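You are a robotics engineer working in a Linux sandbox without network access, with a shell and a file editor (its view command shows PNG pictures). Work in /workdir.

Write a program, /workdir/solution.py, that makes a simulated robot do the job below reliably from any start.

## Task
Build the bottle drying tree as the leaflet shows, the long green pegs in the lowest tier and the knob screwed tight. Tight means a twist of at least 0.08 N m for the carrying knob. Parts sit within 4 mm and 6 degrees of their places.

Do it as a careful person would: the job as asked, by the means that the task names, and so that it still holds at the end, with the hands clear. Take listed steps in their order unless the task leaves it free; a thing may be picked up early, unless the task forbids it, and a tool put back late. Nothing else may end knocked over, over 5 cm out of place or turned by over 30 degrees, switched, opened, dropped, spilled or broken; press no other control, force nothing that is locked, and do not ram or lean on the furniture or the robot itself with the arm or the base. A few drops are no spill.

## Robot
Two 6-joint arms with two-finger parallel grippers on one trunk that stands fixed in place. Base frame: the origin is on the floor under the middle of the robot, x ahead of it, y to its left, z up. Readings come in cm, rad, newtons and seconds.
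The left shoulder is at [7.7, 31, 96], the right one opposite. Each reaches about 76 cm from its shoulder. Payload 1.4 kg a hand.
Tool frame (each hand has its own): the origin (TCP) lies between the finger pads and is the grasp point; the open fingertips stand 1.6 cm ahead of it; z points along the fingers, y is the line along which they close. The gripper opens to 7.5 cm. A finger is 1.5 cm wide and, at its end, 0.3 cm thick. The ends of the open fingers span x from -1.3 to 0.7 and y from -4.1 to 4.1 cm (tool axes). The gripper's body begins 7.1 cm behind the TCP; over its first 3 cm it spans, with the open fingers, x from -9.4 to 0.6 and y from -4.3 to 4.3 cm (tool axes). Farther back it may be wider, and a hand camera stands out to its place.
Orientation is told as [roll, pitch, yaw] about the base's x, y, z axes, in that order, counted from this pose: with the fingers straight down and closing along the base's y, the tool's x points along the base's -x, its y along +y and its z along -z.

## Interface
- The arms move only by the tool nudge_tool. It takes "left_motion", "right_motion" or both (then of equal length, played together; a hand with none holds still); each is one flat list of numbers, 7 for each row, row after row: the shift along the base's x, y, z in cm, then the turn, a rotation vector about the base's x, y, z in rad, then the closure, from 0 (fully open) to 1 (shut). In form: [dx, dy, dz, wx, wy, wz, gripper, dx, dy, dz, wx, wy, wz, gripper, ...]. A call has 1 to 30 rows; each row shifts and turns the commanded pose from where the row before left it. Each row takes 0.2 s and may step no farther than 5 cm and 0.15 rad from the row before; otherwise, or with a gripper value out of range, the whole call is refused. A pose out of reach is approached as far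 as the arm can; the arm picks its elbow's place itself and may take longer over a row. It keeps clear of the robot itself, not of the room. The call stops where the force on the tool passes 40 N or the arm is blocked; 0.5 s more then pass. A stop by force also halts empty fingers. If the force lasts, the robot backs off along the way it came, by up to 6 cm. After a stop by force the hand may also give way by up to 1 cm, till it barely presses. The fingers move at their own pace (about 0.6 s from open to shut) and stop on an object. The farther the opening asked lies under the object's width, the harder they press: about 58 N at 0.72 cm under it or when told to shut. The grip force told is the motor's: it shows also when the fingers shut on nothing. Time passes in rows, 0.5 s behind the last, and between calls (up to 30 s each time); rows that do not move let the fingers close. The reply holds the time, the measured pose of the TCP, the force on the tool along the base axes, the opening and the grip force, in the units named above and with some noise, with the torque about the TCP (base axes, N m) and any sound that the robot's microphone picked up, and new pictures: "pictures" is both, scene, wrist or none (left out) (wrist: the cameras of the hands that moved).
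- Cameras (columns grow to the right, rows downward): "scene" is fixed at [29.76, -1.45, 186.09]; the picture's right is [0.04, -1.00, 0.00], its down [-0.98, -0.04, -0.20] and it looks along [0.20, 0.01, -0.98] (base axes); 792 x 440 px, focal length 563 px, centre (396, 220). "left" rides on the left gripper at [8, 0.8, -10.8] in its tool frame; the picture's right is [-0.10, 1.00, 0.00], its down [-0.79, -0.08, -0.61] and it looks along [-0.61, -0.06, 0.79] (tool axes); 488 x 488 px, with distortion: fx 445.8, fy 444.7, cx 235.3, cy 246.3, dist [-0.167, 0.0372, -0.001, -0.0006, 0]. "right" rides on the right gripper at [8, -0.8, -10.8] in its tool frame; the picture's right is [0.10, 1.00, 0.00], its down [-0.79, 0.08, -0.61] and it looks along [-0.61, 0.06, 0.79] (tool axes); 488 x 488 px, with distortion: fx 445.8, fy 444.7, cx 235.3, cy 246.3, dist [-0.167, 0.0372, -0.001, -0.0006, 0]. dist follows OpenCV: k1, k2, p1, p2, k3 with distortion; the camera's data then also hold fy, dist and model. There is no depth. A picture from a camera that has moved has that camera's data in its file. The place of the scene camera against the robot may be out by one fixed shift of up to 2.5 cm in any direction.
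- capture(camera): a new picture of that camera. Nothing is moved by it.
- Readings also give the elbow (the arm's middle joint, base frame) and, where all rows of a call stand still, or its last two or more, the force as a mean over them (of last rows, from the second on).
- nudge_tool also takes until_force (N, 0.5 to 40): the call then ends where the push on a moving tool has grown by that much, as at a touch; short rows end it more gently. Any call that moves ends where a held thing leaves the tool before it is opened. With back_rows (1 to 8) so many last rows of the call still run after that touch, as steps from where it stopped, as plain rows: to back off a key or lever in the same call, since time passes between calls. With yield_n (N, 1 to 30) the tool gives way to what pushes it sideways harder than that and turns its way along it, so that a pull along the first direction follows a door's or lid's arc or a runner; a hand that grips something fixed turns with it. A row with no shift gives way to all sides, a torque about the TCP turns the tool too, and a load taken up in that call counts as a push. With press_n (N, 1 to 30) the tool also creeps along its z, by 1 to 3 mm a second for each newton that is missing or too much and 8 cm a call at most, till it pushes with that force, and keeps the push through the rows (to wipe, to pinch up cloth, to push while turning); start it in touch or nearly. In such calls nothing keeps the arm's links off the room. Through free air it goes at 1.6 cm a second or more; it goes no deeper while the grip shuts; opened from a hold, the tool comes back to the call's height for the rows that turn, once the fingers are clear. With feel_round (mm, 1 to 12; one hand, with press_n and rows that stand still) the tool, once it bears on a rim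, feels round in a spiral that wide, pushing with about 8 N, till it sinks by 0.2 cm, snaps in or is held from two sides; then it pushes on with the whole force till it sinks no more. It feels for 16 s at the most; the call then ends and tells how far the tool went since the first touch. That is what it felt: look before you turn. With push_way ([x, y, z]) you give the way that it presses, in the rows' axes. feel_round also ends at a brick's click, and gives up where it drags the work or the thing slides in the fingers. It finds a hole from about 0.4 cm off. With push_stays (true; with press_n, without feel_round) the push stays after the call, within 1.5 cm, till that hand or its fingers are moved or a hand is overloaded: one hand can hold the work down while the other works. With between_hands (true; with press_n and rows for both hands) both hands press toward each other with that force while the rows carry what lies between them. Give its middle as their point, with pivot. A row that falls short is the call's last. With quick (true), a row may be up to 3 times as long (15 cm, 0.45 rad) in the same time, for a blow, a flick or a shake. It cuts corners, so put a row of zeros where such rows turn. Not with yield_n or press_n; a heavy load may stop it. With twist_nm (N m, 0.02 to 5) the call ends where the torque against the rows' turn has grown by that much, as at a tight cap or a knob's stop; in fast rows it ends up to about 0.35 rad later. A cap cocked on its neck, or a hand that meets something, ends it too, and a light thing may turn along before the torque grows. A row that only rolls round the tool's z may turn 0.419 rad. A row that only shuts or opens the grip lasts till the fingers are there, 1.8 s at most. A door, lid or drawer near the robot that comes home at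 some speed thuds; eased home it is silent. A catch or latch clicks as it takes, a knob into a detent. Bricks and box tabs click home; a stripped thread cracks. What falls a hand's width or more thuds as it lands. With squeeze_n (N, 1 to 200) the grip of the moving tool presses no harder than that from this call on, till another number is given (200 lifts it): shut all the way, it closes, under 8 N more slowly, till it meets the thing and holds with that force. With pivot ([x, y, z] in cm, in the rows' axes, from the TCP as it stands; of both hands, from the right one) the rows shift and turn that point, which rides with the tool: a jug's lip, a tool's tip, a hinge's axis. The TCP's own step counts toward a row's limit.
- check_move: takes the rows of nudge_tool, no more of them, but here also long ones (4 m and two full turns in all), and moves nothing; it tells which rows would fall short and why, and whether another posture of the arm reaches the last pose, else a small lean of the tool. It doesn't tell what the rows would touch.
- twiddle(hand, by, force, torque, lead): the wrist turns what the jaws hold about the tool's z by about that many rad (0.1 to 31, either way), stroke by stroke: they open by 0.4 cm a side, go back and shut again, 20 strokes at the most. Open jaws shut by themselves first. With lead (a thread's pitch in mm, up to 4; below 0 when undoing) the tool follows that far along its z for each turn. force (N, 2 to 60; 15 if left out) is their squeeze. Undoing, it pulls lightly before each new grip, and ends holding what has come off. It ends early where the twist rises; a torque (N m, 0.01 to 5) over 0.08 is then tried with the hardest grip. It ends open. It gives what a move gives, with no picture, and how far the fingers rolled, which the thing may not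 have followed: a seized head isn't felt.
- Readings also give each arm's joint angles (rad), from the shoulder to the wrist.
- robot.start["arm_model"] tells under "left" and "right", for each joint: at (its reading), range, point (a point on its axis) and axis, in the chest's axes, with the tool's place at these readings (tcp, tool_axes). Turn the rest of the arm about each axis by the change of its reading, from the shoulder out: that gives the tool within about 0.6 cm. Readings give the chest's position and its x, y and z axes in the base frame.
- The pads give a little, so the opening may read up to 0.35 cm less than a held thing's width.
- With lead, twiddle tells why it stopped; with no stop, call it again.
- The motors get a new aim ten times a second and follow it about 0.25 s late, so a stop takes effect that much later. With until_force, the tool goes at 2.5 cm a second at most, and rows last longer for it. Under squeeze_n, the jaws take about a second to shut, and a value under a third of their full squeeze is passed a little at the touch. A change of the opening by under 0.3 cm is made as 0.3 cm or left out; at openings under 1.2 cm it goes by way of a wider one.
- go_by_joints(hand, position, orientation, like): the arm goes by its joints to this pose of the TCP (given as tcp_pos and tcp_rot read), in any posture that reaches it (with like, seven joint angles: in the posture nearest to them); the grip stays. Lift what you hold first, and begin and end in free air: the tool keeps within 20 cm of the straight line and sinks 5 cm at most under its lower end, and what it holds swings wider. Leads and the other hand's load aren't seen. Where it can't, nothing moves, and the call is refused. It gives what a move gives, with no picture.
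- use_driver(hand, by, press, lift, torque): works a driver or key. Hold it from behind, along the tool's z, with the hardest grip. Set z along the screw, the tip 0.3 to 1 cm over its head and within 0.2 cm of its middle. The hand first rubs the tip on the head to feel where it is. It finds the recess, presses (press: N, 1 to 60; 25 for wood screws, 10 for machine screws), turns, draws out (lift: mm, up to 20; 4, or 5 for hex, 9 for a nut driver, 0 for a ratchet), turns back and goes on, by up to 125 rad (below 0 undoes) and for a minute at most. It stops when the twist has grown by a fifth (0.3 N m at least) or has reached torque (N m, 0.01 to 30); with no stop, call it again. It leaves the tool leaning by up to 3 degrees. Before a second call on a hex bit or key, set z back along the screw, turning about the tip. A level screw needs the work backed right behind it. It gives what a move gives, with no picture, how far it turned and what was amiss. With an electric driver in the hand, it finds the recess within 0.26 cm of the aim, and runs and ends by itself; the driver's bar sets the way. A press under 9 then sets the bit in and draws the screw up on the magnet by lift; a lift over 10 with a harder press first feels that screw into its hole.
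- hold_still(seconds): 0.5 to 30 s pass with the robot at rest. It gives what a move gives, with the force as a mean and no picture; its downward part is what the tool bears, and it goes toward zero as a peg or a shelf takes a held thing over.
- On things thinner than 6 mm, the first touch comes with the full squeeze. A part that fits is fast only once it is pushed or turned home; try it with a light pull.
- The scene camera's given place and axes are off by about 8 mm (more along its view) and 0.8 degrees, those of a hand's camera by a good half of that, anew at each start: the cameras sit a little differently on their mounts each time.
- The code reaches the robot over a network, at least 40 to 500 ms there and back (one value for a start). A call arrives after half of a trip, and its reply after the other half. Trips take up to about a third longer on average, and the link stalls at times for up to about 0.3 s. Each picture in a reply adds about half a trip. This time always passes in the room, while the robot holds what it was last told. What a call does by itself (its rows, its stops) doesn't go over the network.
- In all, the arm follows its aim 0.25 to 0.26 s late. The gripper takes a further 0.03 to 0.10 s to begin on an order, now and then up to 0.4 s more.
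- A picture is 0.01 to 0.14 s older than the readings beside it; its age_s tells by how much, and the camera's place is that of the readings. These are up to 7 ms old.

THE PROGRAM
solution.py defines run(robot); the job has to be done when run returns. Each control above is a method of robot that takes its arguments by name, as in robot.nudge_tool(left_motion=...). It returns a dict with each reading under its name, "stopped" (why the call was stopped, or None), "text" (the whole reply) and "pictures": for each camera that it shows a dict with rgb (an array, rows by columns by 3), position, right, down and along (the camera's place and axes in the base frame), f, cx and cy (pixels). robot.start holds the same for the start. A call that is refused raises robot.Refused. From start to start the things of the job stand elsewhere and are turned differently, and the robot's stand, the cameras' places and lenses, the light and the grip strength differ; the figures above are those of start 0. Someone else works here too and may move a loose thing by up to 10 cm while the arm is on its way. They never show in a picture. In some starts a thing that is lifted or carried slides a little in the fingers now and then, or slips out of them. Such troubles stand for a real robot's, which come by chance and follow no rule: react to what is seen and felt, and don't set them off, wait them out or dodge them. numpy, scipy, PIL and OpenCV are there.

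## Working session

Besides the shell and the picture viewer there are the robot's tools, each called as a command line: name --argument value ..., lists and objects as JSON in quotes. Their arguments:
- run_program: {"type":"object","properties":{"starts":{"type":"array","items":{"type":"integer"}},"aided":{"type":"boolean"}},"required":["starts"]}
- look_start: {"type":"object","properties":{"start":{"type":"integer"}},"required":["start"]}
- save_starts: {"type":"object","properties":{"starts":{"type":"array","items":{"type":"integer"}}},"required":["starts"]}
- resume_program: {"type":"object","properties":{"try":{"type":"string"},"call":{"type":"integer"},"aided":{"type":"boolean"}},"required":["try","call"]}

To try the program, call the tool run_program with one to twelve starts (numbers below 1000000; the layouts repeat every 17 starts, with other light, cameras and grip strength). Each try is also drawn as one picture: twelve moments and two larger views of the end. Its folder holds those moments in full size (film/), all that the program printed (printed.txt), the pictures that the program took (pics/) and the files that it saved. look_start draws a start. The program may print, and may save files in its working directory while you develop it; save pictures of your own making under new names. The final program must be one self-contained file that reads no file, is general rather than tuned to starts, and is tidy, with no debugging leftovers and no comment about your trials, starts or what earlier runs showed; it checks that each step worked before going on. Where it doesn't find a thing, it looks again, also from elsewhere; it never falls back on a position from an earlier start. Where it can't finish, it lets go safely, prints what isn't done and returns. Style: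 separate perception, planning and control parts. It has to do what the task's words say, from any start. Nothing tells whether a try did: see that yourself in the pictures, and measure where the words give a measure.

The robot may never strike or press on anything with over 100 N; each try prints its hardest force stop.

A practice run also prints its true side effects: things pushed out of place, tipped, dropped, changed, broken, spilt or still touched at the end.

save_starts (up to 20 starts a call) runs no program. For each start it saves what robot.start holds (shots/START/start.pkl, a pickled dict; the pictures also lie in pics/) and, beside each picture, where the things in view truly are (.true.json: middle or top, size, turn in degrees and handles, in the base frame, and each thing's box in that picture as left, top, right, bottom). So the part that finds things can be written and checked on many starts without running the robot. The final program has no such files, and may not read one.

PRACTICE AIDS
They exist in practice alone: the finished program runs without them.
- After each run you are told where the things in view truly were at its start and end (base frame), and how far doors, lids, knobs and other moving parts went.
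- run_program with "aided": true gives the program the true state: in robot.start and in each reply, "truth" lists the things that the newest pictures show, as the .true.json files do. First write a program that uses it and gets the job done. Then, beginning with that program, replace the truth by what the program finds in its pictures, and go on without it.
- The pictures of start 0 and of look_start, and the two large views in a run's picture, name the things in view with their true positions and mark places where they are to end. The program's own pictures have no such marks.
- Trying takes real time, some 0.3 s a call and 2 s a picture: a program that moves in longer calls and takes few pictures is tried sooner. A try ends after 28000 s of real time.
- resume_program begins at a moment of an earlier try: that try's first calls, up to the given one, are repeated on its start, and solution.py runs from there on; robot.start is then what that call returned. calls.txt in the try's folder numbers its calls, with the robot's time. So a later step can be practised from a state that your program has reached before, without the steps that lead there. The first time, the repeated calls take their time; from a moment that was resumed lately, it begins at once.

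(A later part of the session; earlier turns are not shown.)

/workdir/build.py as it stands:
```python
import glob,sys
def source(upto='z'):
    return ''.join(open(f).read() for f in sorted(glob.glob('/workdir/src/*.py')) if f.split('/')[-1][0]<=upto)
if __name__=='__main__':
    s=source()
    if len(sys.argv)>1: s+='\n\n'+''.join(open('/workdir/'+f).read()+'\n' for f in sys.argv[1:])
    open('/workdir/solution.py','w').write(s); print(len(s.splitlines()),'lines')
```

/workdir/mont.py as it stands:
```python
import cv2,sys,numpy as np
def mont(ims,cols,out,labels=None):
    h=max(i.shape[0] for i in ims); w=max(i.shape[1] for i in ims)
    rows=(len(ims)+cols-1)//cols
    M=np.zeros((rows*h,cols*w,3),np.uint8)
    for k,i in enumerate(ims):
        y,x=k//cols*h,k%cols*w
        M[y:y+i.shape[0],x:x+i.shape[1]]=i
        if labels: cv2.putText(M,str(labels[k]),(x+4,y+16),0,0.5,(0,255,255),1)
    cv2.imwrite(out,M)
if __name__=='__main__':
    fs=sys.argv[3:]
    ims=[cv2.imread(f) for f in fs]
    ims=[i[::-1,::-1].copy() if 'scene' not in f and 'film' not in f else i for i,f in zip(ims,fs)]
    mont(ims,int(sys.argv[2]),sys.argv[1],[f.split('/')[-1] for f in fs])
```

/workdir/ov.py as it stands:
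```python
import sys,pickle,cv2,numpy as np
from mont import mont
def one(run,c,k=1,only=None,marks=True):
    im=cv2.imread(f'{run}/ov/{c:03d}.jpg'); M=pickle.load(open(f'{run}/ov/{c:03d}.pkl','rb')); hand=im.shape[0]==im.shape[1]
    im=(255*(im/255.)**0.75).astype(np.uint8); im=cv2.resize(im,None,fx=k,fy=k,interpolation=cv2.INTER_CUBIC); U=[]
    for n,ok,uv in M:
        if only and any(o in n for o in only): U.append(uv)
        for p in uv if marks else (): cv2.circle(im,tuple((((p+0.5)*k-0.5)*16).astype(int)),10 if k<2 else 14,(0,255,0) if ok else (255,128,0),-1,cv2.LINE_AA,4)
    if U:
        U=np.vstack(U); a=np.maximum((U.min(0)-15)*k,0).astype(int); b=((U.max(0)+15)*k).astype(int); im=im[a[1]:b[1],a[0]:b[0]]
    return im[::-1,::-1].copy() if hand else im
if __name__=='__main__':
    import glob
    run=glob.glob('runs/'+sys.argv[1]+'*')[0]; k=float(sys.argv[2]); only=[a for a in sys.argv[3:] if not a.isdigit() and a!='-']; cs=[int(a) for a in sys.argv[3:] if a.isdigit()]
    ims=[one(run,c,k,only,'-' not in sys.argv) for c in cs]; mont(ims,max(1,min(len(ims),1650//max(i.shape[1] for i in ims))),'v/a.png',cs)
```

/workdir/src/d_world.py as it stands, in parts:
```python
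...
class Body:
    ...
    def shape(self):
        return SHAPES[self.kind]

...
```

```bash
cd /workdir && R=runs/016_start21; grep 'TEXT' $R/log.txt | sed -e "s/'[a-z]*_mean force: [^']*',* *//g" -e 's/"[a-z]* joints allow[^"]*",* *//g' | grep -v '\[\]$' | cut -c1-400 | head; grep '   P\|SCREW\|TROUBLE' $R/log.txt | grep -v 'right q' | cut -c1-150 | tail -42
```

```text
TEXT 656 nudge_tool ['left hand out of reach, approached as far as the arm can: row 18 (row 18: the arm would meet the other arm; short by 0.0 cm and 0.052 rad)', ]
TEXT 692 nudge_tool ["left hand out of reach, approached as far as the arm can: row 1 (row 1: the arm can't take that pose from this posture; short by 0.5 cm and 0.017 rad)", ]
TEXT 694 nudge_tool ["left hand out of reach, approached as far as the arm can: row 1 (row 1: the arm can't take that pose from this posture; short by 0.1 cm and 0.105 rad)", ]
TEXT 698 nudge_tool ["left hand out of reach, approached as far as the arm can: row 1 (row 1: the arm can't take that pose from this posture; short by 1.8 cm and 0.105 rad)", ]
TEXT 700 nudge_tool ["left hand out of reach, approached as far as the arm can: row 1 (row 1: the arm can't take that pose from this posture; short by 0.2 cm and 0.122 rad)", ]
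TEXT 704 nudge_tool ["left hand out of reach, approached as far as the arm can: row 1 (row 1: the arm can't take that pose from this posture; short by 2.1 cm and 0.087 rad)", ]
TEXT 706 nudge_tool ["left hand out of reach, approached as far as the arm can: row 1 (row 1: the arm can't take that pose from this posture; short by 0.2 cm and 0.122 rad)", ]
TEXT 710 nudge_tool ["left hand out of reach, approached as far as the arm can: row 1 (row 1: the arm can't take that pose from this posture; short by 2.2 cm and 0.105 rad)", ]
TEXT 712 nudge_tool ["left hand out of reach, approached as far as the arm can: row 1 (row 1: the arm can't take that pose from this posture; short by 0.3 cm and 0.14 rad)", ]
   P664 left q[ 0.42  0.66  1.01  0.85  0.71 -0.74] lead[   6.  -57.  133. -125.   45.  112.] bias[  5.  19. -16.  15.  24.  31.] F[-3.1, 1.8, -0.3] T
SCREW 3.56 twist 0.04 followed 2.9 0
   P667 left q[ 0.42  0.68  0.99  0.87  0.7  -0.75] lead[   7.  -71.  146. -143.   52.  117.] bias[  5.  19. -16.  15.  24.  31.] F[-2.5, -0.2, -0.1] 
   P668 left q[0.82 0.61 1.12 0.71 2.41 0.71] lead[  22.  134. -240.  251.  101.  192.] bias[  5.  19. -16.  15.  24.  31.] F[-1.9, 4.8, -2.2] T[-0.01
   P669 left q[0.82 0.61 1.12 0.71 2.41 0.71] lead[  20.  134. -240.  251.   98.  192.] bias[ 11.  26. -23.  22.  31.  38.] F[-1.3, 2.0, 0.3] T[-0.08,
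   P670 left q[ 0.43  0.75  0.86  0.96  0.68 -0.78] lead[   9. -107.  226. -222.   86.  161.] bias[ 11.  26. -23.  22.  31.  38.] F[-4.1, 2.4, 0.9] T[
SCREW 3.43 twist 0.02 followed 1.1 0
   P673 left q[ 0.43  0.75  0.86  0.96  0.68 -0.78] lead[   8. -108.  227. -224.   85.  164.] bias[ 11.  26. -23.  22.  31.  38.] F[-3.0, 0.7, -0.4] T
   P674 left q[0.82 0.59 1.17 0.68 2.41 0.71] lead[  16.  123. -221.  245.  103.  192.] bias[ 11.  26. -23.  22.  31.  38.] F[-2.2, 2.2, -1.0] T[-0.03
   P675 left q[0.82 0.59 1.17 0.68 2.42 0.71] lead[  16.  123. -221.  245.  101.  188.] bias[ 10.  33. -30.  29.  38.  45.] F[-0.1, 1.0, 0.4] T[-0.01,
   P676 left q[ 0.42  0.72  0.91  0.94  0.67 -0.78] lead[   8.  -91.  195. -196.   84.  162.] bias[ 10.  33. -30.  29.  38.  45.] F[-3.5, 1.9, 1.3] T[
SCREW 3.16 twist -0.02 followed -0.1 0
   P679 left q[ 0.42  0.74  0.9   0.97  0.67 -0.79] lead[   8. -108.  209. -219.   84.  167.] bias[ 10.  33. -30.  29.  38.  45.] F[-2.0, 0.6, -0.8] T
   P680 left q[0.82 0.57 1.19 0.67 2.43 0.71] lead[  16.  134. -240.  258.   96.  195.] bias[ 10.  33. -30.  29.  38.  45.] F[-1.4, 3.2, -1.5] T[-0.03
   P681 left q[0.82 0.58 1.18 0.68 2.43 0.71] lead[  15.  131. -229.  244.   91.  190.] bias[  9.  40. -37.  36.  45.  51.] F[-1.3, 1.4, 0.6] T[0.01, 
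   P682 left q[ 0.41  0.73  0.89  0.94  0.68 -0.79] lead[  10.  -89.  208. -187.   83.  166.] bias[  9.  40. -37.  36.  45.  51.] F[-3.3, 1.7, 1.9] T[
SCREW 2.99 twist 0.01 followed 2.6 0
   P685 left q[ 0.41  0.75  0.88  0.98  0.68 -0.79] lead[  10. -116.  219. -219.   84.  170.] bias[  9.  40. -37.  36.  45.  51.] F[-2.5, 0.3, 0.2] T[
   P686 left q[0.82 0.6  1.15 0.67 2.4  0.69] lead[  24.  163. -292.  302.  130.  227.] bias[  9.  40. -37.  36.  45.  51.] F[-1.4, 4.4, -0.2] T[-0.02
   P687 left q[0.82 0.61 1.14 0.68 2.41 0.69] lead[  21.  155. -278.  291.  118.  222.] bias[ 14.  47. -44.  43.  52.  58.] F[1.1, -0.2, 1.1] T[0.02, 
   P688 left q[ 0.42  0.83  0.73  1.07  0.66 -0.81] lead[  10. -146.  316. -292.  113.  200.] bias[ 14.  47. -44.  43.  52.  58.] F[-4.8, 1.0, 1.6] T[
SCREW 2.56 twist 0.02 followed 0.7 0
   P691 left q[ 0.42  0.83  0.73  1.07  0.67 -0.81] lead[   9. -146.  315. -291.  106.  199.] bias[ 14.  47. -44.  43.  52.  58.] F[-2.5, 0.5, 0.8] T[
   P692 left q[ 0.43  0.95  0.53  1.21  0.67 -0.83] lead[ 409. -214.  394. -273. 1867. 1741.] bias[ 14.  47. -44.  43.  52.  58.] F[-1.5, 0.6, -0.9] T
   P693 left q[ 0.43  0.96  0.51  1.24  0.67 -0.84] lead[ 406. -225.  411. -293. 1867. 1756.] bias[ 19.  42. -39.  38.  57.  63.] F[0.9, 0.1, 1.9] T[0
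   P694 left q[ 0.43  1.06  0.3   1.37  0.67 -0.87] lead[  -8. -447.  791. -662.  148.  303.] bias[ 19.  42. -39.  38.  57.  63.] F[-0.8, 0.5, -0.5] T
SCREW 2.93 twist -0.04 followed -0.2 0
   P697 left q[ 0.43  1.07  0.29  1.38  0.67 -0.87] lead[  -8. -453.  804. -669.  148.  303.] bias[ 19.  42. -39.  38.  57.  63.] F[0.7, -0.1, 0.8] T[
   P698 left q[ 0.43  1.06  0.34  1.36  0.67 -0.88] lead[ 391. -377.  668. -470. 1859. 1779.] bias[ 19.  42. -39.  38.  57.  63.] F[-0.1, 0.6, -0.3] T
   P699 left q[ 0.43  1.06  0.3   1.37  0.67 -0.88] lead[ 391. -375.  706. -484. 1861. 1778.] bias[ 22.  38. -35.  34.  60.  67.] F[-0.8, 0.5, 0.9] T[
   P700 left q[ 0.43  1.04  0.34  1.35  0.67 -0.89] lead[ -31. -433.  768. -612.  140.  298.] bias[ 22.  38. -35.  34.  60.  67.] F[2.1, -0.5, 2.6] T[
SCREW 2.94 twist -0.02 followed -0.4 0
   P703 left q[ 0.43  1.04  0.34  1.36  0.67 -0.89] lead[ -31. -435.  768. -615.  140.  296.] bias[ 22.  38. -35.  34.  60.  67.] F[-2.6, -0.2, 0.1] T
   P704 left q[ 0.43  1.06  0.32  1.37  0.67 -0.89] lead[ 393. -379.  699. -494. 1868. 1794.] bias[ 22.  38. -35.  34.  60.  67.] F[-1.9, 2.0, -0.8] T
   P705 left q[ 0.43  1.05  0.33  1.37  0.66 -0.9 ] lead[ 394. -378.  684. -494. 1874. 1796.] bias[ 25.  36. -32.  32.  63.  70.] F[-2.2, 1.3, -0.1] T
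   P706 left q[ 0.43  1.06  0.3   1.38  0.66 -0.91] lead[ -31. -456.  805. -650.  148.  320.] bias[ 25.  36. -32.  32.  63.  70.] F[-1.6, 1.1, 0.1] T[
SCREW 3.07 twist 0.0 followed 0.4 0
   P709 left q[ 0.43  1.07  0.29  1.4   0.66 -0.91] lead[ -31. -469.  823. -665.  149.  319.] bias[ 25.  36. -32.  32.  63.  70.] F[-1.6, 1.2, 0.6] T[
   P710 left q[ 0.43  1.09  0.26  1.41  0.66 -0.91] lead[ 399. -421.  772. -538. 1877. 1811.] bias[ 25.  36. -32.  32.  63.  70.] F[0.3, -0.4, -1.4] T
   P711 left q[ 0.43  1.08  0.28  1.4   0.66 -0.92] lead[ 398. -417.  749. -527. 1874. 1824.] bias[ 27.  33. -30.  29.  65.  72.] F[-0.6, 1.1, 0.2] T[
   P712 left q[ 0.43  1.08  0.28  1.41  0.67 -0.92] lead[ -30. -489.  844. -682.  145.  335.] bias[ 27.  33. -30.  29.  65.  72.] F[-0.2, 1.3, -0.6] T
TROUBLE the knob is not seen on the tree
```

```bash
cd /workdir && R=$(ls -d runs/015_start23*); cat $R/printed.txt | head; grep -n -A22 'BRING green' $R/log.txt | head -75 | cut -c1-170; sed -n '66,100p' $R/calls.txt | tr '\n' ';'
```

```text
Setback: the green has missed its seat
Setback: the left arm was stopped: stopped in row 6 (left hand): the held thing left the tool; the commanded pose is now the measured one
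Setback: not found: green
Setback: not found: green
Setback: not found: green
Setback: not found: green
Setback: not found: green
tight False
104:BRING green (np.float64(0.28), 'green5', 'left', 20)
105-   c73 rack1        ok  sh0.24 q0.99 t1.00 s1.0 mm[-0.8  0.5 -0.3] deg[-0.  -0.1  0. ]
106-   c73 green5       ok  sh0.79 q0.90 t1.00 s1.1 mm[ 0.1 -0.2  0.8] deg[-0.  -0.1 -0. ]
107-REACH green5 [-1.1  -0.9  -0.78]
108-   c80 dish0        ok  sh0.33 q0.73 t1.00 s2.0 mm[ 1.5 -0.2  1.4] deg[-0.1  0.2  0.1]
109-   c80 tier16       ok  sh0.81 q0.86 t1.00 s1.3 mm[-0.1 -0.1  0.6] deg[-0.1  0.1  0.1]
110-   c80 green5       ok  sh0.68 q0.97 t1.00 s1.2 mm[ 0.5 -2.6  5.2] deg[-0.4  1.1  0.3]
111-   c81 dish0        ok  sh0.20 q0.90 t1.00 s0.4 mm[-0.8 -0.1 -0.3] deg[ 0.  -0.  -0.1]
112-   c81 tier16       ok  sh0.55 q0.81 t1.00 s0.9 mm[ 0.2 -0.1 -0.4] deg[ 0.1  0.1 -0.1]
113-   c81 green5       ok  sh0.77 q0.91 t1.00 s7.1 mm[0.9 2.7 3. ] deg[0.8 0.1 0.2]
114-seen [ 1.11 -0.3  29.25]
115-rehearsed [-1.36  1.26  0.1 ]
116-   c84 dish0        ok  sh0.32 q0.75 t1.00 s0.1 mm[-0.   0.1  0.1] deg[-0.  0.  0.]
117-   c84 tier16       ok  sh0.79 q0.89 t1.00 s0.9 mm[-0.1  0.1  0.3] deg[-0.  0.  0.]
118-   c84 green5       ok  sh0.69 q0.91 t1.00 s1.7 mm[ 0.9 -1.   0.8] deg[-0.  -0.1  0.1]
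119-rehearsed [-1.92 -3.24 -0.34]
120-ENTER green5 0 [ 1.14 -0.39 -3.08]
121-   c88 dish0        ok  sh0.33 q0.70 t1.00 s1.8 mm[-3.6  1.6 -0.2] deg[-0.  0.  0.]
122-   c88 tier16       ok  sh0.76 q0.86 t1.00 s0.5 mm[ 0.1 -0.1  0.2] deg[-0.3 -0.4  0.2]
123-   c88 green5       ok  sh0.50 q0.97 t1.00 s0.8 mm[ 2.5 -0.2  2.9] deg[-0.3  0.8  0.2]
124-BOTTOM [-4.33 -0.79  3.3 ]
125-TROUBLE 89 the green has missed its seat
126-== CHECKPOINT 89 trouble t=246.8 cpu=20
66 187.8 s capture;67 188.3 s capture;68 194.4 s nudge_tool;69 200.5 s nudge_tool;70 200.7 s capture;71 202.8 s nudge_tool;72 207.1 s nudge_tool;73 207.2 s capture;74 209.8 s nudge_tool;75 211.9 s nudge_tool;76 213.3 s nudge_tool;77 215.8 s nudge_tool;78 222.2 s nudge_tool;79 227.8 s nudge_tool;80 228.0 s capture;81 228.6 s capture;82 230.7 s nudge_tool;83 234.0 s nudge_tool;84 234.2 s capture;85 237.6 s nudge_tool;86 240.6 s nudge_tool;87 243.3 s nudge_tool;88 243.4 s capture;89 246.8 s nudge_tool;90 248.1 s nudge_tool;91 254.9 s nudge_tool;92 257.5 s nudge_tool;93 263.0 s nudge_tool;94 263.2 s capture;95 270.4 s nudge_tool;96 272.1 s nudge_tool;97 273.3 s nudge_tool;98 280.0 s nudge_tool;99 281.1 s nudge_tool;100 281.2 s capture;
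```

```bash
cd /workdir && R=$(ls -d runs/015_start17*); cat $R/printed.txt | head -3; grep -n -B3 -A22 'FETCH' $R/log.txt | head -70 | cut -c1-220
```

```text
Setback: the right arm was stopped: stopped in row 5 (right hand): the held thing left the tool; the commanded pose is now the measured one
Setback: not found: top tier
Setback: not found: top tier
459-   c350 top_tier15   ok  sh1.00 q0.79 t1.00 s0.1 mm[-0.   0.   0.2] deg[-0.  0.  0.]
460-   c350 knob18       ok  sh1.00 q0.80 t1.00 s0.0 mm[0. 0. 0.] deg[-0. -0.  0.]
461-BRING top tier None
462:FETCH top_tier15 right 2.8418336476638917 1.9
463-   c353 top_tier15   ok  sh1.00 q0.80 t1.00 s1.8 mm[-0.6 -1.1  0.2] deg[ 0.1 -0.  -0.1]
464-REACH top_tier15 [-0.2   1.07 -0.34]
465-   c359 top_tier15   ok  sh0.91 q0.72 t0.96 s1.2 mm[-0.2 -3.1  3.2] deg[ 2.  -0.5  0.2]
466-   c364 top_tier15   ok  sh0.91 q0.81 t1.00 s0.8 mm[-3.3 -3.2  1.4] deg[-1.1  1.2 -0.1]
467-== CHECKPOINT 364 step t=942.1 cpu=53
468-   c367 dish0        ok  sh0.64 q0.76 t1.00 s0.2 mm[ 0.2  0.1 -0. ] deg[ 0.  0. -0.]
469-   c367 rack1        ok  sh1.00 q0.99 t1.00 s0.2 mm[ 0.   0.1 -0.1] deg[0.  0.  0.1]
470-   c367 rack8        ok  sh1.00 q0.84 t1.00 s0.2 mm[ 0.1  0.  -0.3] deg[-0. -0. -0.]
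471-   c367 top_tier15   ok  sh1.00 q0.81 t1.00 s0.3 mm[-0.4 -0.3  0.2] deg[-0.  -0.  -0.1]
472-   c367 knob18       ok  sh1.00 q0.80 t1.00 s0.0 mm[0. 0. 0.] deg[-0. -0.  0.]
473-BRING top tier (np.float64(0.24), 'top_tier15', 'right', 45)
474-   c370 top_tier15   ok  sh0.86 q0.85 t1.00 s1.5 mm[-0.7 -0.8  0.4] deg[-0.  -0.  -0.2]
475-REACH top_tier15 [ 2.74 -0.04  0.28]
476-STOPPED 375 nudge_tool stopped in row 5 (right hand): the held thing left the tool; the commanded pose is now the measured one
477-TEXT 375 nudge_tool ['stopped in row 5 (right hand): the held thing left the tool; the commanded pose is now the measured one']
478-TROUBLE 375 the right arm was stopped: stopped in row 5 (right hand): the held thing left the tool; the commanded pose is now the measured one
479-== CHECKPOINT 375 trouble t=970.8 cpu=53
480-LOSE 376 top_tier15 [ 65.62 -19.46  88.23]
481-   c378 dish0        ok  sh0.63 q0.75 t1.00 s0.1 mm[ 0.1  0.  -0. ] deg[ 0.  0. -0.]
482-   c378 rack1        ok  sh1.00 q1.00 t1.00 s0.2 mm[-0.   0.1 -0.1] deg[0.  0.  0.1]
483-   c378 rack8        ok  sh1.00 q0.83 t1.00 s0.1 mm[ 0.  -0.  -0.3] deg[-0. -0.  0.]
484-   c378 knob18       ok  sh1.00 q0.80 t1.00 s0.0 mm[0. 0. 0.] deg[-0. -0.  0.]
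```

```bash
cd /workdir && R=$(ls -d runs/015_start23*); sed -n '126,150p' $R/log.txt | cut -c1-170; ls $R/ov | grep jpg | tr '\n' ' ' | cut -c150-400; python3 ov.py 015_start23 0.75 80 81 88 94
```

```text
== CHECKPOINT 89 trouble t=246.8 cpu=20
   c94 dish0        ok  sh0.72 q0.74 t1.00 s0.2 mm[-0.2  0.1 -0.2] deg[-0. -0.  0.]
   c94 rack1        ok  sh0.57 q0.91 t0.98 s0.4 mm[ 0.6 -0.2 -0.7] deg[-0.  -0.1 -0.1]
   c94 rack8        ok  sh0.69 q0.81 t1.00 s0.2 mm[ 0.  -0.1 -0.1] deg[0.  0.1 0. ]
   c94 top_tier15   ok  sh1.00 q0.87 t1.00 s0.2 mm[-0.   0.1  0.3] deg[ 0.  -0.1 -0.1]
   c94 tier17       ok  sh1.00 q0.87 t1.00 s0.7 mm[-0.1 -0.3 -0. ] deg[ 0. -0.  0.]
   c94 knob18       ok  sh1.00 q0.85 t1.00 s0.1 mm[-0.   0.1  0.1] deg[-0. -0. -0.]
STOPPED 96 nudge_tool stopped in row 6 (left hand): the held thing left the tool; the commanded pose is now the measured one
TEXT 96 nudge_tool ['heard: thud', 'stopped in row 6 (left hand): the held thing left the tool; the commanded pose is now the measured one']
TROUBLE 96 the left arm was stopped: stopped in row 6 (left hand): the held thing left the tool; the commanded pose is now the measured one
== CHECKPOINT 96 trouble t=272.1 cpu=20
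TEXT 97 nudge_tool ['heard: thud, thud, thud']
LOSE 97 green5 [47.27  1.15 84.49]
   c100 dish0        ok  sh0.74 q0.75 t1.00 s0.1 mm[-0.1  0.1 -0.2] deg[-0. -0.  0.]
   c100 rack1        ok  sh0.57 q0.88 t0.98 s0.1 mm[ 0.  -0.1 -0.5] deg[-0. -0. -0.]
   c100 rack8        ok  sh0.68 q0.87 t1.00 s0.1 mm[-0.1 -0.1 -0. ] deg[ 0.  0. -0.]
   c100 top_tier15   ok  sh1.00 q0.88 t1.00 s0.2 mm[0.  0.1 0.2] deg[ 0.  -0.1 -0. ]
   c100 tier17       ok  sh1.00 q0.86 t1.00 s0.5 mm[-0.  -0.2  0.1] deg[ 0. -0.  0.]
   c100 knob18       ok  sh1.00 q0.87 t1.00 s0.1 mm[-0.   0.1  0. ] deg[-0. -0.  0.]
   c102 dish0        ok  sh0.56 q0.73 t1.00 s0.1 mm[ 0.2 -0.  -0.1] deg[ 0.  0. -0.]
   c102 rack8        ok  sh0.74 q0.98 t1.00 s1.6 mm[-0.5  0.6  0.1] deg[ 0.  -0.1 -0.2]
   c102 tier16       ok  sh0.98 q0.85 t1.00 s3.0 mm[ 0.1 -0.3  0.4] deg[ 0.1  0.1 -0.3]
   c102 tier17       ok  sh0.45 q0.81 t1.00 s0.2 mm[-0.2  0.2 -0. ] deg[-0. -0.  0.]
   c104 dish0        ok  sh0.32 q0.80 t1.00 s2.0 mm[-2.  -1.   0.1] deg[ 0.1 -0.1 -0.1]
   c104 top_tier15   ok  sh0.72 q0.90 t1.00 s2.1 mm[-0.3 -0.9  0.7] deg[0.  0.  0.1]
pg 054.jpg 055.jpg 058.jpg 062.jpg 066.jpg 067.jpg 070.jpg 073.jpg 080.jpg 081.jpg 084.jpg 088.jpg 094.jpg 100.jpg 102.jpg 104.jpg 106.jpg 108.jpg 111.jpg 113.jpg 115.jpg 119.jpg 121.jpg 123.jpg 125.jpg 127.jpg 130.jpg 132.jpg 134.jpg 138.jpg 140.jpg 
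```

View /workdir/v/a.png

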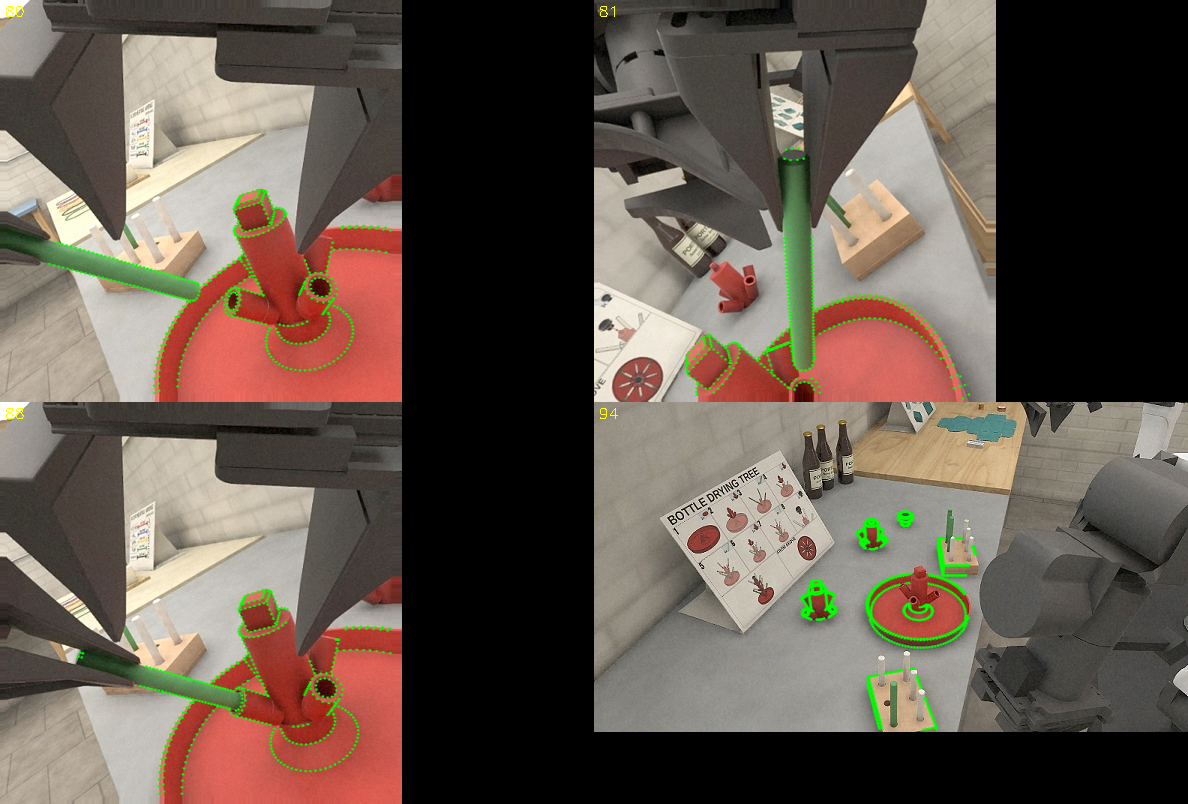

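```bash
cd /workdir && cat runs/01[0-5]_start*/log.txt | grep '^SEATED' | cut -c1-90 | awk '{print}' | tail -64; cat runs/015_start*/log.txt | grep '^BOTTOM' | tr '\n' ' ' | sed 's/BOTTOM//g' | cut -c1-1500; cat runs/015_start*/log.txt | grep '^ENTER' | awk '{print $3}' | sort | uniq -c
```

```text
SEATED tier16 [-0.29  0.05 -0.24  0.    0.07 -0.01]
SEATED green4 [-0.14  0.28  0.29  1.6  -0.2   0.01]
SEATED green6 [ 0.25  0.03  0.52 -0.49 -1.54 -0.  ]
SEATED green11 [-0.27 -0.16  0.54 -0.94  1.54  0.01]
SEATED green9 [-0.26  0.15  0.81 -0.08  1.91  0.01]
SEATED tier15 [-0.17 -0.13  0.4  -0.09 -0.14  0.43]
SEATED white13 [-0.09  0.05  0.23  1.78  0.51  0.01]
SEATED white2 [ 0.02  0.06  0.02  0.93  0.57 -0.  ]
SEATED white3 [ 0.03  0.03  1.11  0.73 -0.8   0.  ]
SEATED white5 [ 0.16 -0.12 -0.11 -0.49 -1.57 -0.01]
SEATED top_tier17 [ 0.18  0.13  0.09 -0.13 -0.13  0.31]
SEATED white7 [-0.05  0.04 -0.3   1.46  0.28  0.  ]
SEATED white14 [-0.06  0.02  0.75  0.96  1.33  0.01]
SEATED white12 [-0.06  0.01  0.26  0.03  1.82  0.01]
SEATED white10 [-0.1   0.11  0.2   0.44  1.58  0.01]
SEATED tier17 True [ 0.27 -0.08  0.36  0.1  -0.08  0.04]
SEATED green12 True [-0.03  0.27 -0.7   1.35 -0.56  0.  ]
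SEATED green7 True [-0.1   0.22 -0.37  1.48  0.75 -0.01]
SEATED green10 True [ 0.4  -0.07 -0.66 -0.98 -1.44  0.  ]
SEATED green5 True [-0.09  0.09 -0.54 -0.31  2.06 -0.  ]
SEATED tier16 True [ 0.07 -0.14 -0.02  0.6  -0.26 -0.54]
SEATED white3 True [-0.    0.03 -1.03  1.19  0.88 -0.01]
SEATED white14 True [-0.04  0.1  -1.31  1.22 -0.58  0.01]
SEATED white9 True [ 0.11  0.06 -0.59 -0.19 -1.36  0.  ]
SEATED white6 True [-0.    0.16 -0.93  1.36  0.48 -0.01]
SEATED tier16 True [ 0.26 -0.11  0.37 -0.04 -0.19  0.02]
SEATED green12 True [ 0.21 -0.17 -0.86 -1.97 -0.22  0.  ]
SEATED green5 True [-0.2  -0.1  -0.18 -1.41  0.91 -0.  ]
SEATED green10 True [-0.22 -0.05 -0.74 -0.04  1.46  0.01]
SEATED green7 True [-0.25 -0.08  0.36 -0.86  1.35  0.01]
SEATED tier15 True [ 0.   -0.    0.08 -0.12 -0.09 -0.07]
SEATED white14 True [-0.1   0.12 -0.82  1.1   0.5   0.  ]
SEATED white3 True [-0.11  0.02 -0.23 -0.08  1.47 -0.  ]
SEATED white13 True [ 0.13 -0.02 -0.13 -1.15 -0.73  0.01]
SEATED white11 True [ 0.16 -0.14 -0.24 -1.28 -0.69  0.  ]
SEATED top_tier17 True [ 0.15 -0.03  0.04  0.    0.12  0.49]
SEATED white9 True [ 0.1   0.04 -0.73  1.16 -0.95  0.01]
SEATED white2 True [-0.03  0.05 -1.01  0.7   1.28 -0.01]
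SEATED white4 True [-0.04 -0.06 -0.17 -0.92  1.33 -0.01]
SEATED white6 True [-0.04  0.14 -0.21  0.1   1.4  -0.01]
SEATED knob18 True [ 0.09  0.03 11.05 -0.06  0.01  0.  ]
SEATED tier16 True [ 0.24  0.15  0.21  0.08 -0.17 -0.02]
SEATED tier16 True [ 0.2   0.03  0.37 -0.09  0.02 -0.09]
SEATED green4 True [-0.03 -0.29  0.93 -1.75 -0.58  0.01]
SEATED green2 True [ 0.35  0.03 -0.57  0.46 -1.85 -0.01]
SEATED green12 True [ 0.22 -0.3  -0.39 -1.7  -0.26  0.01]
SEATED green10 True [ 0.15 -0.09  3.9  -1.49 -1.16  0.  ]
SEATED tier17 True [ 0.14  0.05 -0.08 -0.05  0.26 -0.18]
SEATED white6 True [ 0.04  0.06 -1.4  -1.17 -0.57 -0.  ]
SEATED white14 True [ 0.04  0.09 -0.91  0.89 -0.92  0.01]
SEATED white7 True [ 0.05  0.03 -0.58  1.72  0.11 -0.  ]
SEATED white13 True [ 0.11 -0.11 -0.58 -1.46 -0.39  0.  ]
SEATED top_tier15 True [-0.01 -0.14  0.19  0.04 -0.05  0.23]
SEATED white5 True [ 0.1  -0.    0.37 -1.19 -0.71 -0.  ]
SEATED white11 True [ 0.08 -0.02 -0.34 -0.23 -1.57  0.01]
SEATED white3 True [ 0.05  0.01 -0.23  0.85 -0.99 -0.  ]
SEATED white9 True [ 0.11 -0.02 -0.18 -0.71 -1.39  0.  ]
SEATED knob18 True [ 0.1  -0.06 11.22  0.27  0.24  0.  ]
 [0.9  0.39 0.08]  [-0.52  0.02 -0.09]  [ 1.3  -0.04  0.65]  [ 0.89 -0.11  2.44]  [ 1.23  0.23 -1.24]  [-0.01 -0.24  0.13]  [-0.06 -0.25  0.24]  [-0.9  -0.19 -0.4 ]  [ 0.16 -0.26  0.62]  [-1.39  0.32 -0.75]  [0.73 0.6  0.39]  [ 0.16 -0.18  0.73]  [ 0.13  0.5  -0.65]  [ 0.28 -0.4  -1.05]  [1.04 0.08 1.67]  [0.21 0.06 0.09]  [-1.11 -0.46 -0.34]  [-0.18 -0.22 -0.72]  [ 0.25  0.13 -0.92]  [ 0.3   0.21 -0.64]  [ 0.81 -0.24  0.15]  [ 0.67 -0.48  0.05]  [ 0.24 -0.47  0.43]  [ 0.02 -0.54 -1.45]  [-0.15  0.19  0.81]  [ 0.22 -0.57 10.57]  [ 1.32  1.42 -0.07]  [-4.33 -0.79  3.3 ]  [ 0.11 -0.27  0.6 ]  [-2.42  0.1   0.44]  [ 0.21 -0.43 -0.28]  [-0.21 -1.02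 -0.01]  [-0.01  0.29  0.5 ]  [ 0.7   0.15 -0.21]  [-0.38  0.06 -0.26]  [0.88 0.39 0.9 ]  [ 0.29 -0.44 -0.4 ]  [ 0.03 -0.53 -0.83]  [ 0.06 -0.56  0.31]  [0.7  0.62 0.28]  [ 0.36  0.22 -0.83]  [ 0.34  1.21 -0.44]  [ 0.33 -0.39 -0.11]  [-0.47  0.39 10.98] 
     44 0
      2 1
```

```bash
cd /workdir && python3 - <<'E'
import cv2,glob,numpy as np
from mont import mont
ims=[]
for s in range(17):
    f=sorted(glob.glob(f'shots/{s}/pics/*scene.png'))[0]; im=cv2.imread(f); ims.append(cv2.resize(im,(320,int(320*im.shape[0]/im.shape[1])),interpolation=cv2.INTER_AREA))
mont(ims,5,'v/a.png',list(range(17)))
E
cat dry.py | head -80
```

```text
"""Kinematic dry run: no pictures, perfect arms; tests the planning logic."""
import build, json, sys, time
exec(build.source('z')); exec(open('hooks.py').read().split('_measure =')[0])
src=open('t22.py').read()
LOG=[]
def _log(*a):
    if a[0] in ('BRING','FETCH','MOVE','STROKE','TROUBLE'): LOG.append(' '.join(str(np.round(x,1)) if isinstance(x,(float,np.ndarray)) else str(x) for x in a))
def checkpoint(*a): pass
def layout(n):
    import os
    if os.path.exists('layouts.pkl'): return pickle.load(open('layouts.pkl','rb'))[n]
    L={}
    for k in range(17):
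        st=pickle.load(open(f'shots/{k}/start.pkl','rb')); w=World(st); S=Stock(w); S.gather(Sight(w,w.scene_camera,st['pictures']['scene']))
        T=json.load(open(f'shots/{k}/pics/000_scene.true.json'))['things']; TT=[t for t in T if 'tier' in t['name']]
        off=np.median([min((np.array(t['centre'][:2])-p.pose()[:2,3] for t in TT),key=np.linalg.norm) for p in w.of_kind('bare tier')],0)
        o=[({'drip dish':'dish','tree tier':'tier','top tier':'top tier'}[t['name']],*t['centre'][:2],np.radians(t['yaw'])) for t in T if 'peg' not in t['name'] and 'knob' not in t['name']]
        o+=[(p.kind,*(p.pose()[:2,3]+off),heading(p.pose())) for p in w.of_kind('rack','knob')]
        L[k]=o; print(k,[(a[0],round(a[1]),round(a[2])) for a in o if a[0] in('rack','knob')])
    pickle.dump(L,open('layouts.pkl','wb')); return L[n]
class FakeFit: sound=True; share=1
class FakeSight:
    class D(dict):
        def __missing__(s,k): return FakeFit
    fits=D()
    def measure(s,p): return True
    def find_turn(s,*a): pass
STAT={}
_route=Room.route
def route(self,goal):
    r=_route(self,goal)
    if r is None:
        import traceback; E=np.array([self.arm.posture(),goal]); LOG.append('TROUBLE x ROUTE '+'>'.join(f.name for f in traceback.extract_stack()[-4:-1])+f' {self.clearance(E)} {self.arm.tool(E)[:,:3,3].round().tolist()} {E[1]}')
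    return r
Room.route=route
def follow(self,postures,free=True):
    arm=self.arm; P=np.array(postures); room=Room(arm.world,arm,arm.opening)
    STAT['slack']=min(STAT.get('slack',9),room.slack(P).min()); STAT['rows']=STAT.get('rows',0)+len(P)+4
    if room.slack(P).min()<-0.02:
        import traceback; LOG.append('TROUBLE x SLACK '+'>'.join(f.name for f in traceback.extract_stack()[-5:-1])+str(P[room.slack(P).argmin()]))
    arm.reading=P[-1].copy(); arm.terms=arm.error_terms(arm.reading,arm.drive)
def open_to(self,opening,squeeze=0):
    self.arm.opening=opening if opening else self.grips.width; return self.arm.opening
Hand.follow=follow; Hand.open_to=open_to; Rig.sight=lambda s,n: FakeSight()
Job.take_stock=lambda s: s.park(*s.hands)
def screw(s,knob):
    st=s.plan.stroke(knob)
    if st is None: raise Trouble('no stroke')
    _log('STROKE',np.degrees(st[1]))
Job.screw=screw
def make(n,seed=0):
    st=pickle.load(open(f'shots/{n}/start.pkl','rb'))
    class R: start=st
    job=Job(R); w=job.world; rng=np.random.default_rng(seed*100+n); free=list(w.kit); off=rng.uniform(-2,2,2)*(seed>0)
    L=layout(n); moved=rng.integers(len(L)) if seed else -1
    for i,(kind,x,y,yaw) in sorted(enumerate(L),key=lambda e:e[0]==moved):
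        p=next(p for p in free if p.kind=={'dish':'bare dish','tier':'bare tier','top tier':'bare tier'}.get(kind,kind)); free.remove(p); p.kind=kind
        if seed and kind!='rack': yaw=rng.uniform(0,6.3)
        d=off
        if i==moved:
            for _ in range(50):
                a=rng.uniform(0,6.3); d=off+rng.uniform(5,10)*np.array([np.cos(a),np.sin(a)]); T=w.table.pose()@upright(x+d[0],y+d[1],0,yaw)
                if w.solids().clearance(carry(T,p.shape.outline(50*EZ)[0]),np.zeros(1)).min()>1.5 and 36<x+d[0]-p.shape.girth/2 and np.hypot(x+d[0]-6,abs(y+d[1])-30)<70: break
            else: d=off
        p.attach(w.table,upright(x+d[0],y+d[1],0,yaw),0.0)
    for r in w.of_kind('rack'):
        P=sorted(w.on(r),key=lambda p:-p.pose()[0,3]//3*100-p.pose()[1,3]*np.sign(r.pose()[1,3]))
        for i,p in enumerate(P): p.kind='green' if i<2 else 'white'
    for a in w.arms.values(): a.errors[:]=0; a._moved_to(PARKED.copy())
    return job
if __name__=='__main__':
    seed=int(sys.argv[1]); print_=print; print=lambda *a:None
    for n in map(int,sys.argv[2:]):
        LOG.clear(); STAT.clear(); t=time.process_time(); job=make(n,seed); job.build()
        print_(f"== {n}/{seed} tight={job.tight} moves={sum(l.startswith('MOVE') for l in LOG)} rows={STAT.get('rows')} slack={STAT.get('slack',0):.2f} home={job.world.dish.pose()[:2,3].round()} cpu={time.process_time()-t:.0f}",
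               [l for l in LOG if l.startswith(('FETCH','STROKE'))],'maxcost',max([float(l.split('(')[-1].split(')')[0]) if 0 else float(l.split('float64(')[1].split(')')[0]) for l in LOG if l.startswith('BRING') and 'float64' in l] or [0]),sorted(set(l.split(' ',2)[2] for l in LOG if l.startswith('TROUBLE'))),flush=True)
        open(f'dry/{seed}_{n}.txt','w').write('\n'.join(LOG))
```

View /workdir/v/a.png

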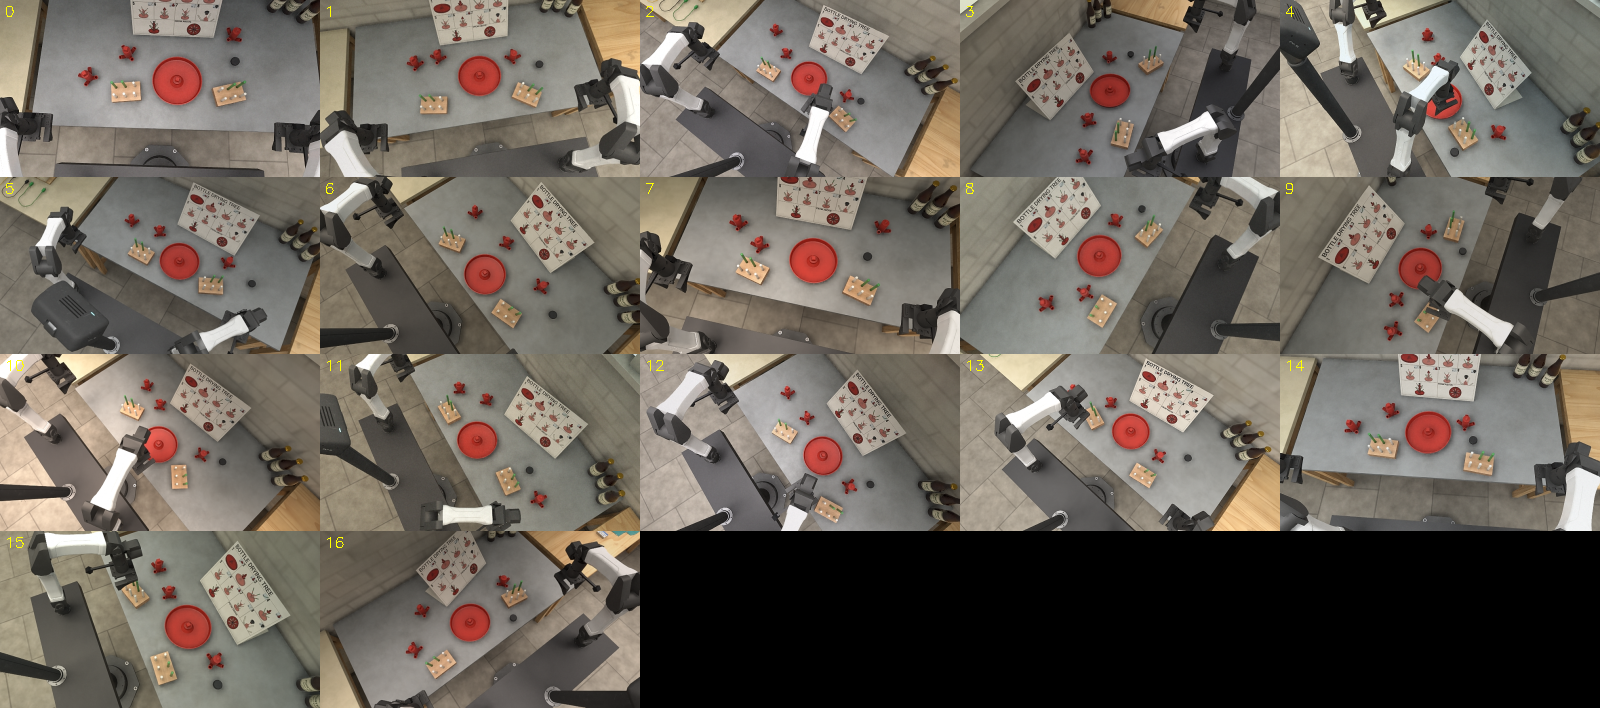

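```bash
cd /workdir && for r in 17 21 27; do tail -1 runs/015_start$r/truth.txt | python3 -c "
import sys,json
l=sys.stdin.read(); n,j=l.split(' ',1); T=json.loads(j); T=T['things'] if isinstance(T,dict) and 'things' in T else T
if isinstance(T,dict): T=T.get('scene',list(T.values())[0])
print(n,[(t['name'][:5],round(t['centre'][2],2)) for t in T])
print(T[2])
"; done; grep -B12 'SEATED green10' runs/015_start27/log.txt | cut -c1-120
```

```text
473 [('drip ', 76.7), ('tree ', 89.7), ('long ', 84.1), ('long ', 84.1), ('long ', 84.1), ('long ', 84.1), ('tree ', 82.2), ('short', 90.3), ('short', 79.5), ('short', 79.5), ('short', 90.3), ('top t', 77.0), ('short', 79.5), ('short', 79.5), ('short', 90.3), ('short', 90.3)]
{'name': 'long bottle peg', 'centre': [45.8, -1.0, 84.1], 'size': [1.2, 1.2, 13.0], 'yaw': -132.0, 'tilt': 42, 'foot_top_z': [78.7, 89.4]}
705 [('drip ', 76.7), ('tree ', 90.0), ('long ', 83.6), ('long ', 84.0), ('long ', 84.8), ('long ', 84.4), ('tree ', 82.4), ('short', 96.5), ('short', 97.7), ('short', 99.3), ('short', 89.6), ('top t', 97.1), ('short', 91.4), ('short', 89.8), ('short', 98.1), ('short', 91.2)]
{'name': 'long bottle peg', 'centre': [52.1, -6.7, 83.6], 'size': [1.2, 1.2, 13.0], 'yaw': -114.0, 'tilt': 47, 'foot_top_z': [78.6, 88.7]}
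711 [('drip ', 76.7), ('tree ', 89.7), ('long ', 84.1), ('long ', 84.1), ('long ', 84.1), ('long ', 84.1), ('tree ', 82.2), ('short', 97.8), ('short', 97.8), ('short', 90.3), ('short', 90.3), ('top t', 96.9), ('short', 90.3), ('short', 97.8), ('short', 97.8), ('short', 90.3)]
{'name': 'long bottle peg', 'centre': [53.5, 5.0, 84.1], 'size': [1.2, 1.2, 13.0], 'yaw': 41.0, 'tilt': 42, 'foot_top_z': [78.7, 89.5]}
rehearsed [0.35 0.82 0.04]
ENTER green10 0 [ 0.2  -0.17 -4.85]
   c191 dish0        ok  sh0.18 q0.89 t1.00 s0.1 mm[ 0.1 -0.1 -0.1] deg[-0. -0.  0.]
   c191 tier16       ok  sh0.76 q0.79 t1.00 s2.4 mm[-0.4  0.   0.2] deg[ 0.  -1.3  0.4]
   c191 green10      ok  sh0.53 q0.97 t1.00 s0.2 mm[-0.2 -0.3  0.9] deg[-0.3  0.1 -0.1]
BOTTOM [-0.01  0.29  0.5 ]
   c195 dish0        ok  sh0.18 q0.89 t1.00 s0.1 mm[ 0.3 -0.1 -0.2] deg[-0. -0.  0.]
   c195 tier16       ok  sh0.75 q0.81 t1.00 s0.9 mm[-0.3  0.   0.1] deg[-0.1 -0.1  0.1]
   c195 green10      ok  sh0.69 q0.91 t1.00 s1.1 mm[0.4 2.3 1.1] deg[ 0.9 -0.1 -0.3]
   c196 dish0        ok  sh0.23 q0.81 t0.86 s1.7 mm[1.  1.1 0.1] deg[-0.1 -0.   0.1]
   c196 tier16       ok  sh0.50 q0.81 t1.00 s2.4 mm[-0.2  0.   0.5] deg[ 0.1 -0.1 -0.2]
   c196 green10      ok  sh0.81 q0.86 t1.00 s4.0 mm[-0.4  0.6 -0.2] deg[ 0.7 -0.9 -1.4]
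SEATED green10 True [ 0.15 -0.09  3.9  -1.49 -1.16  0.  ]
```

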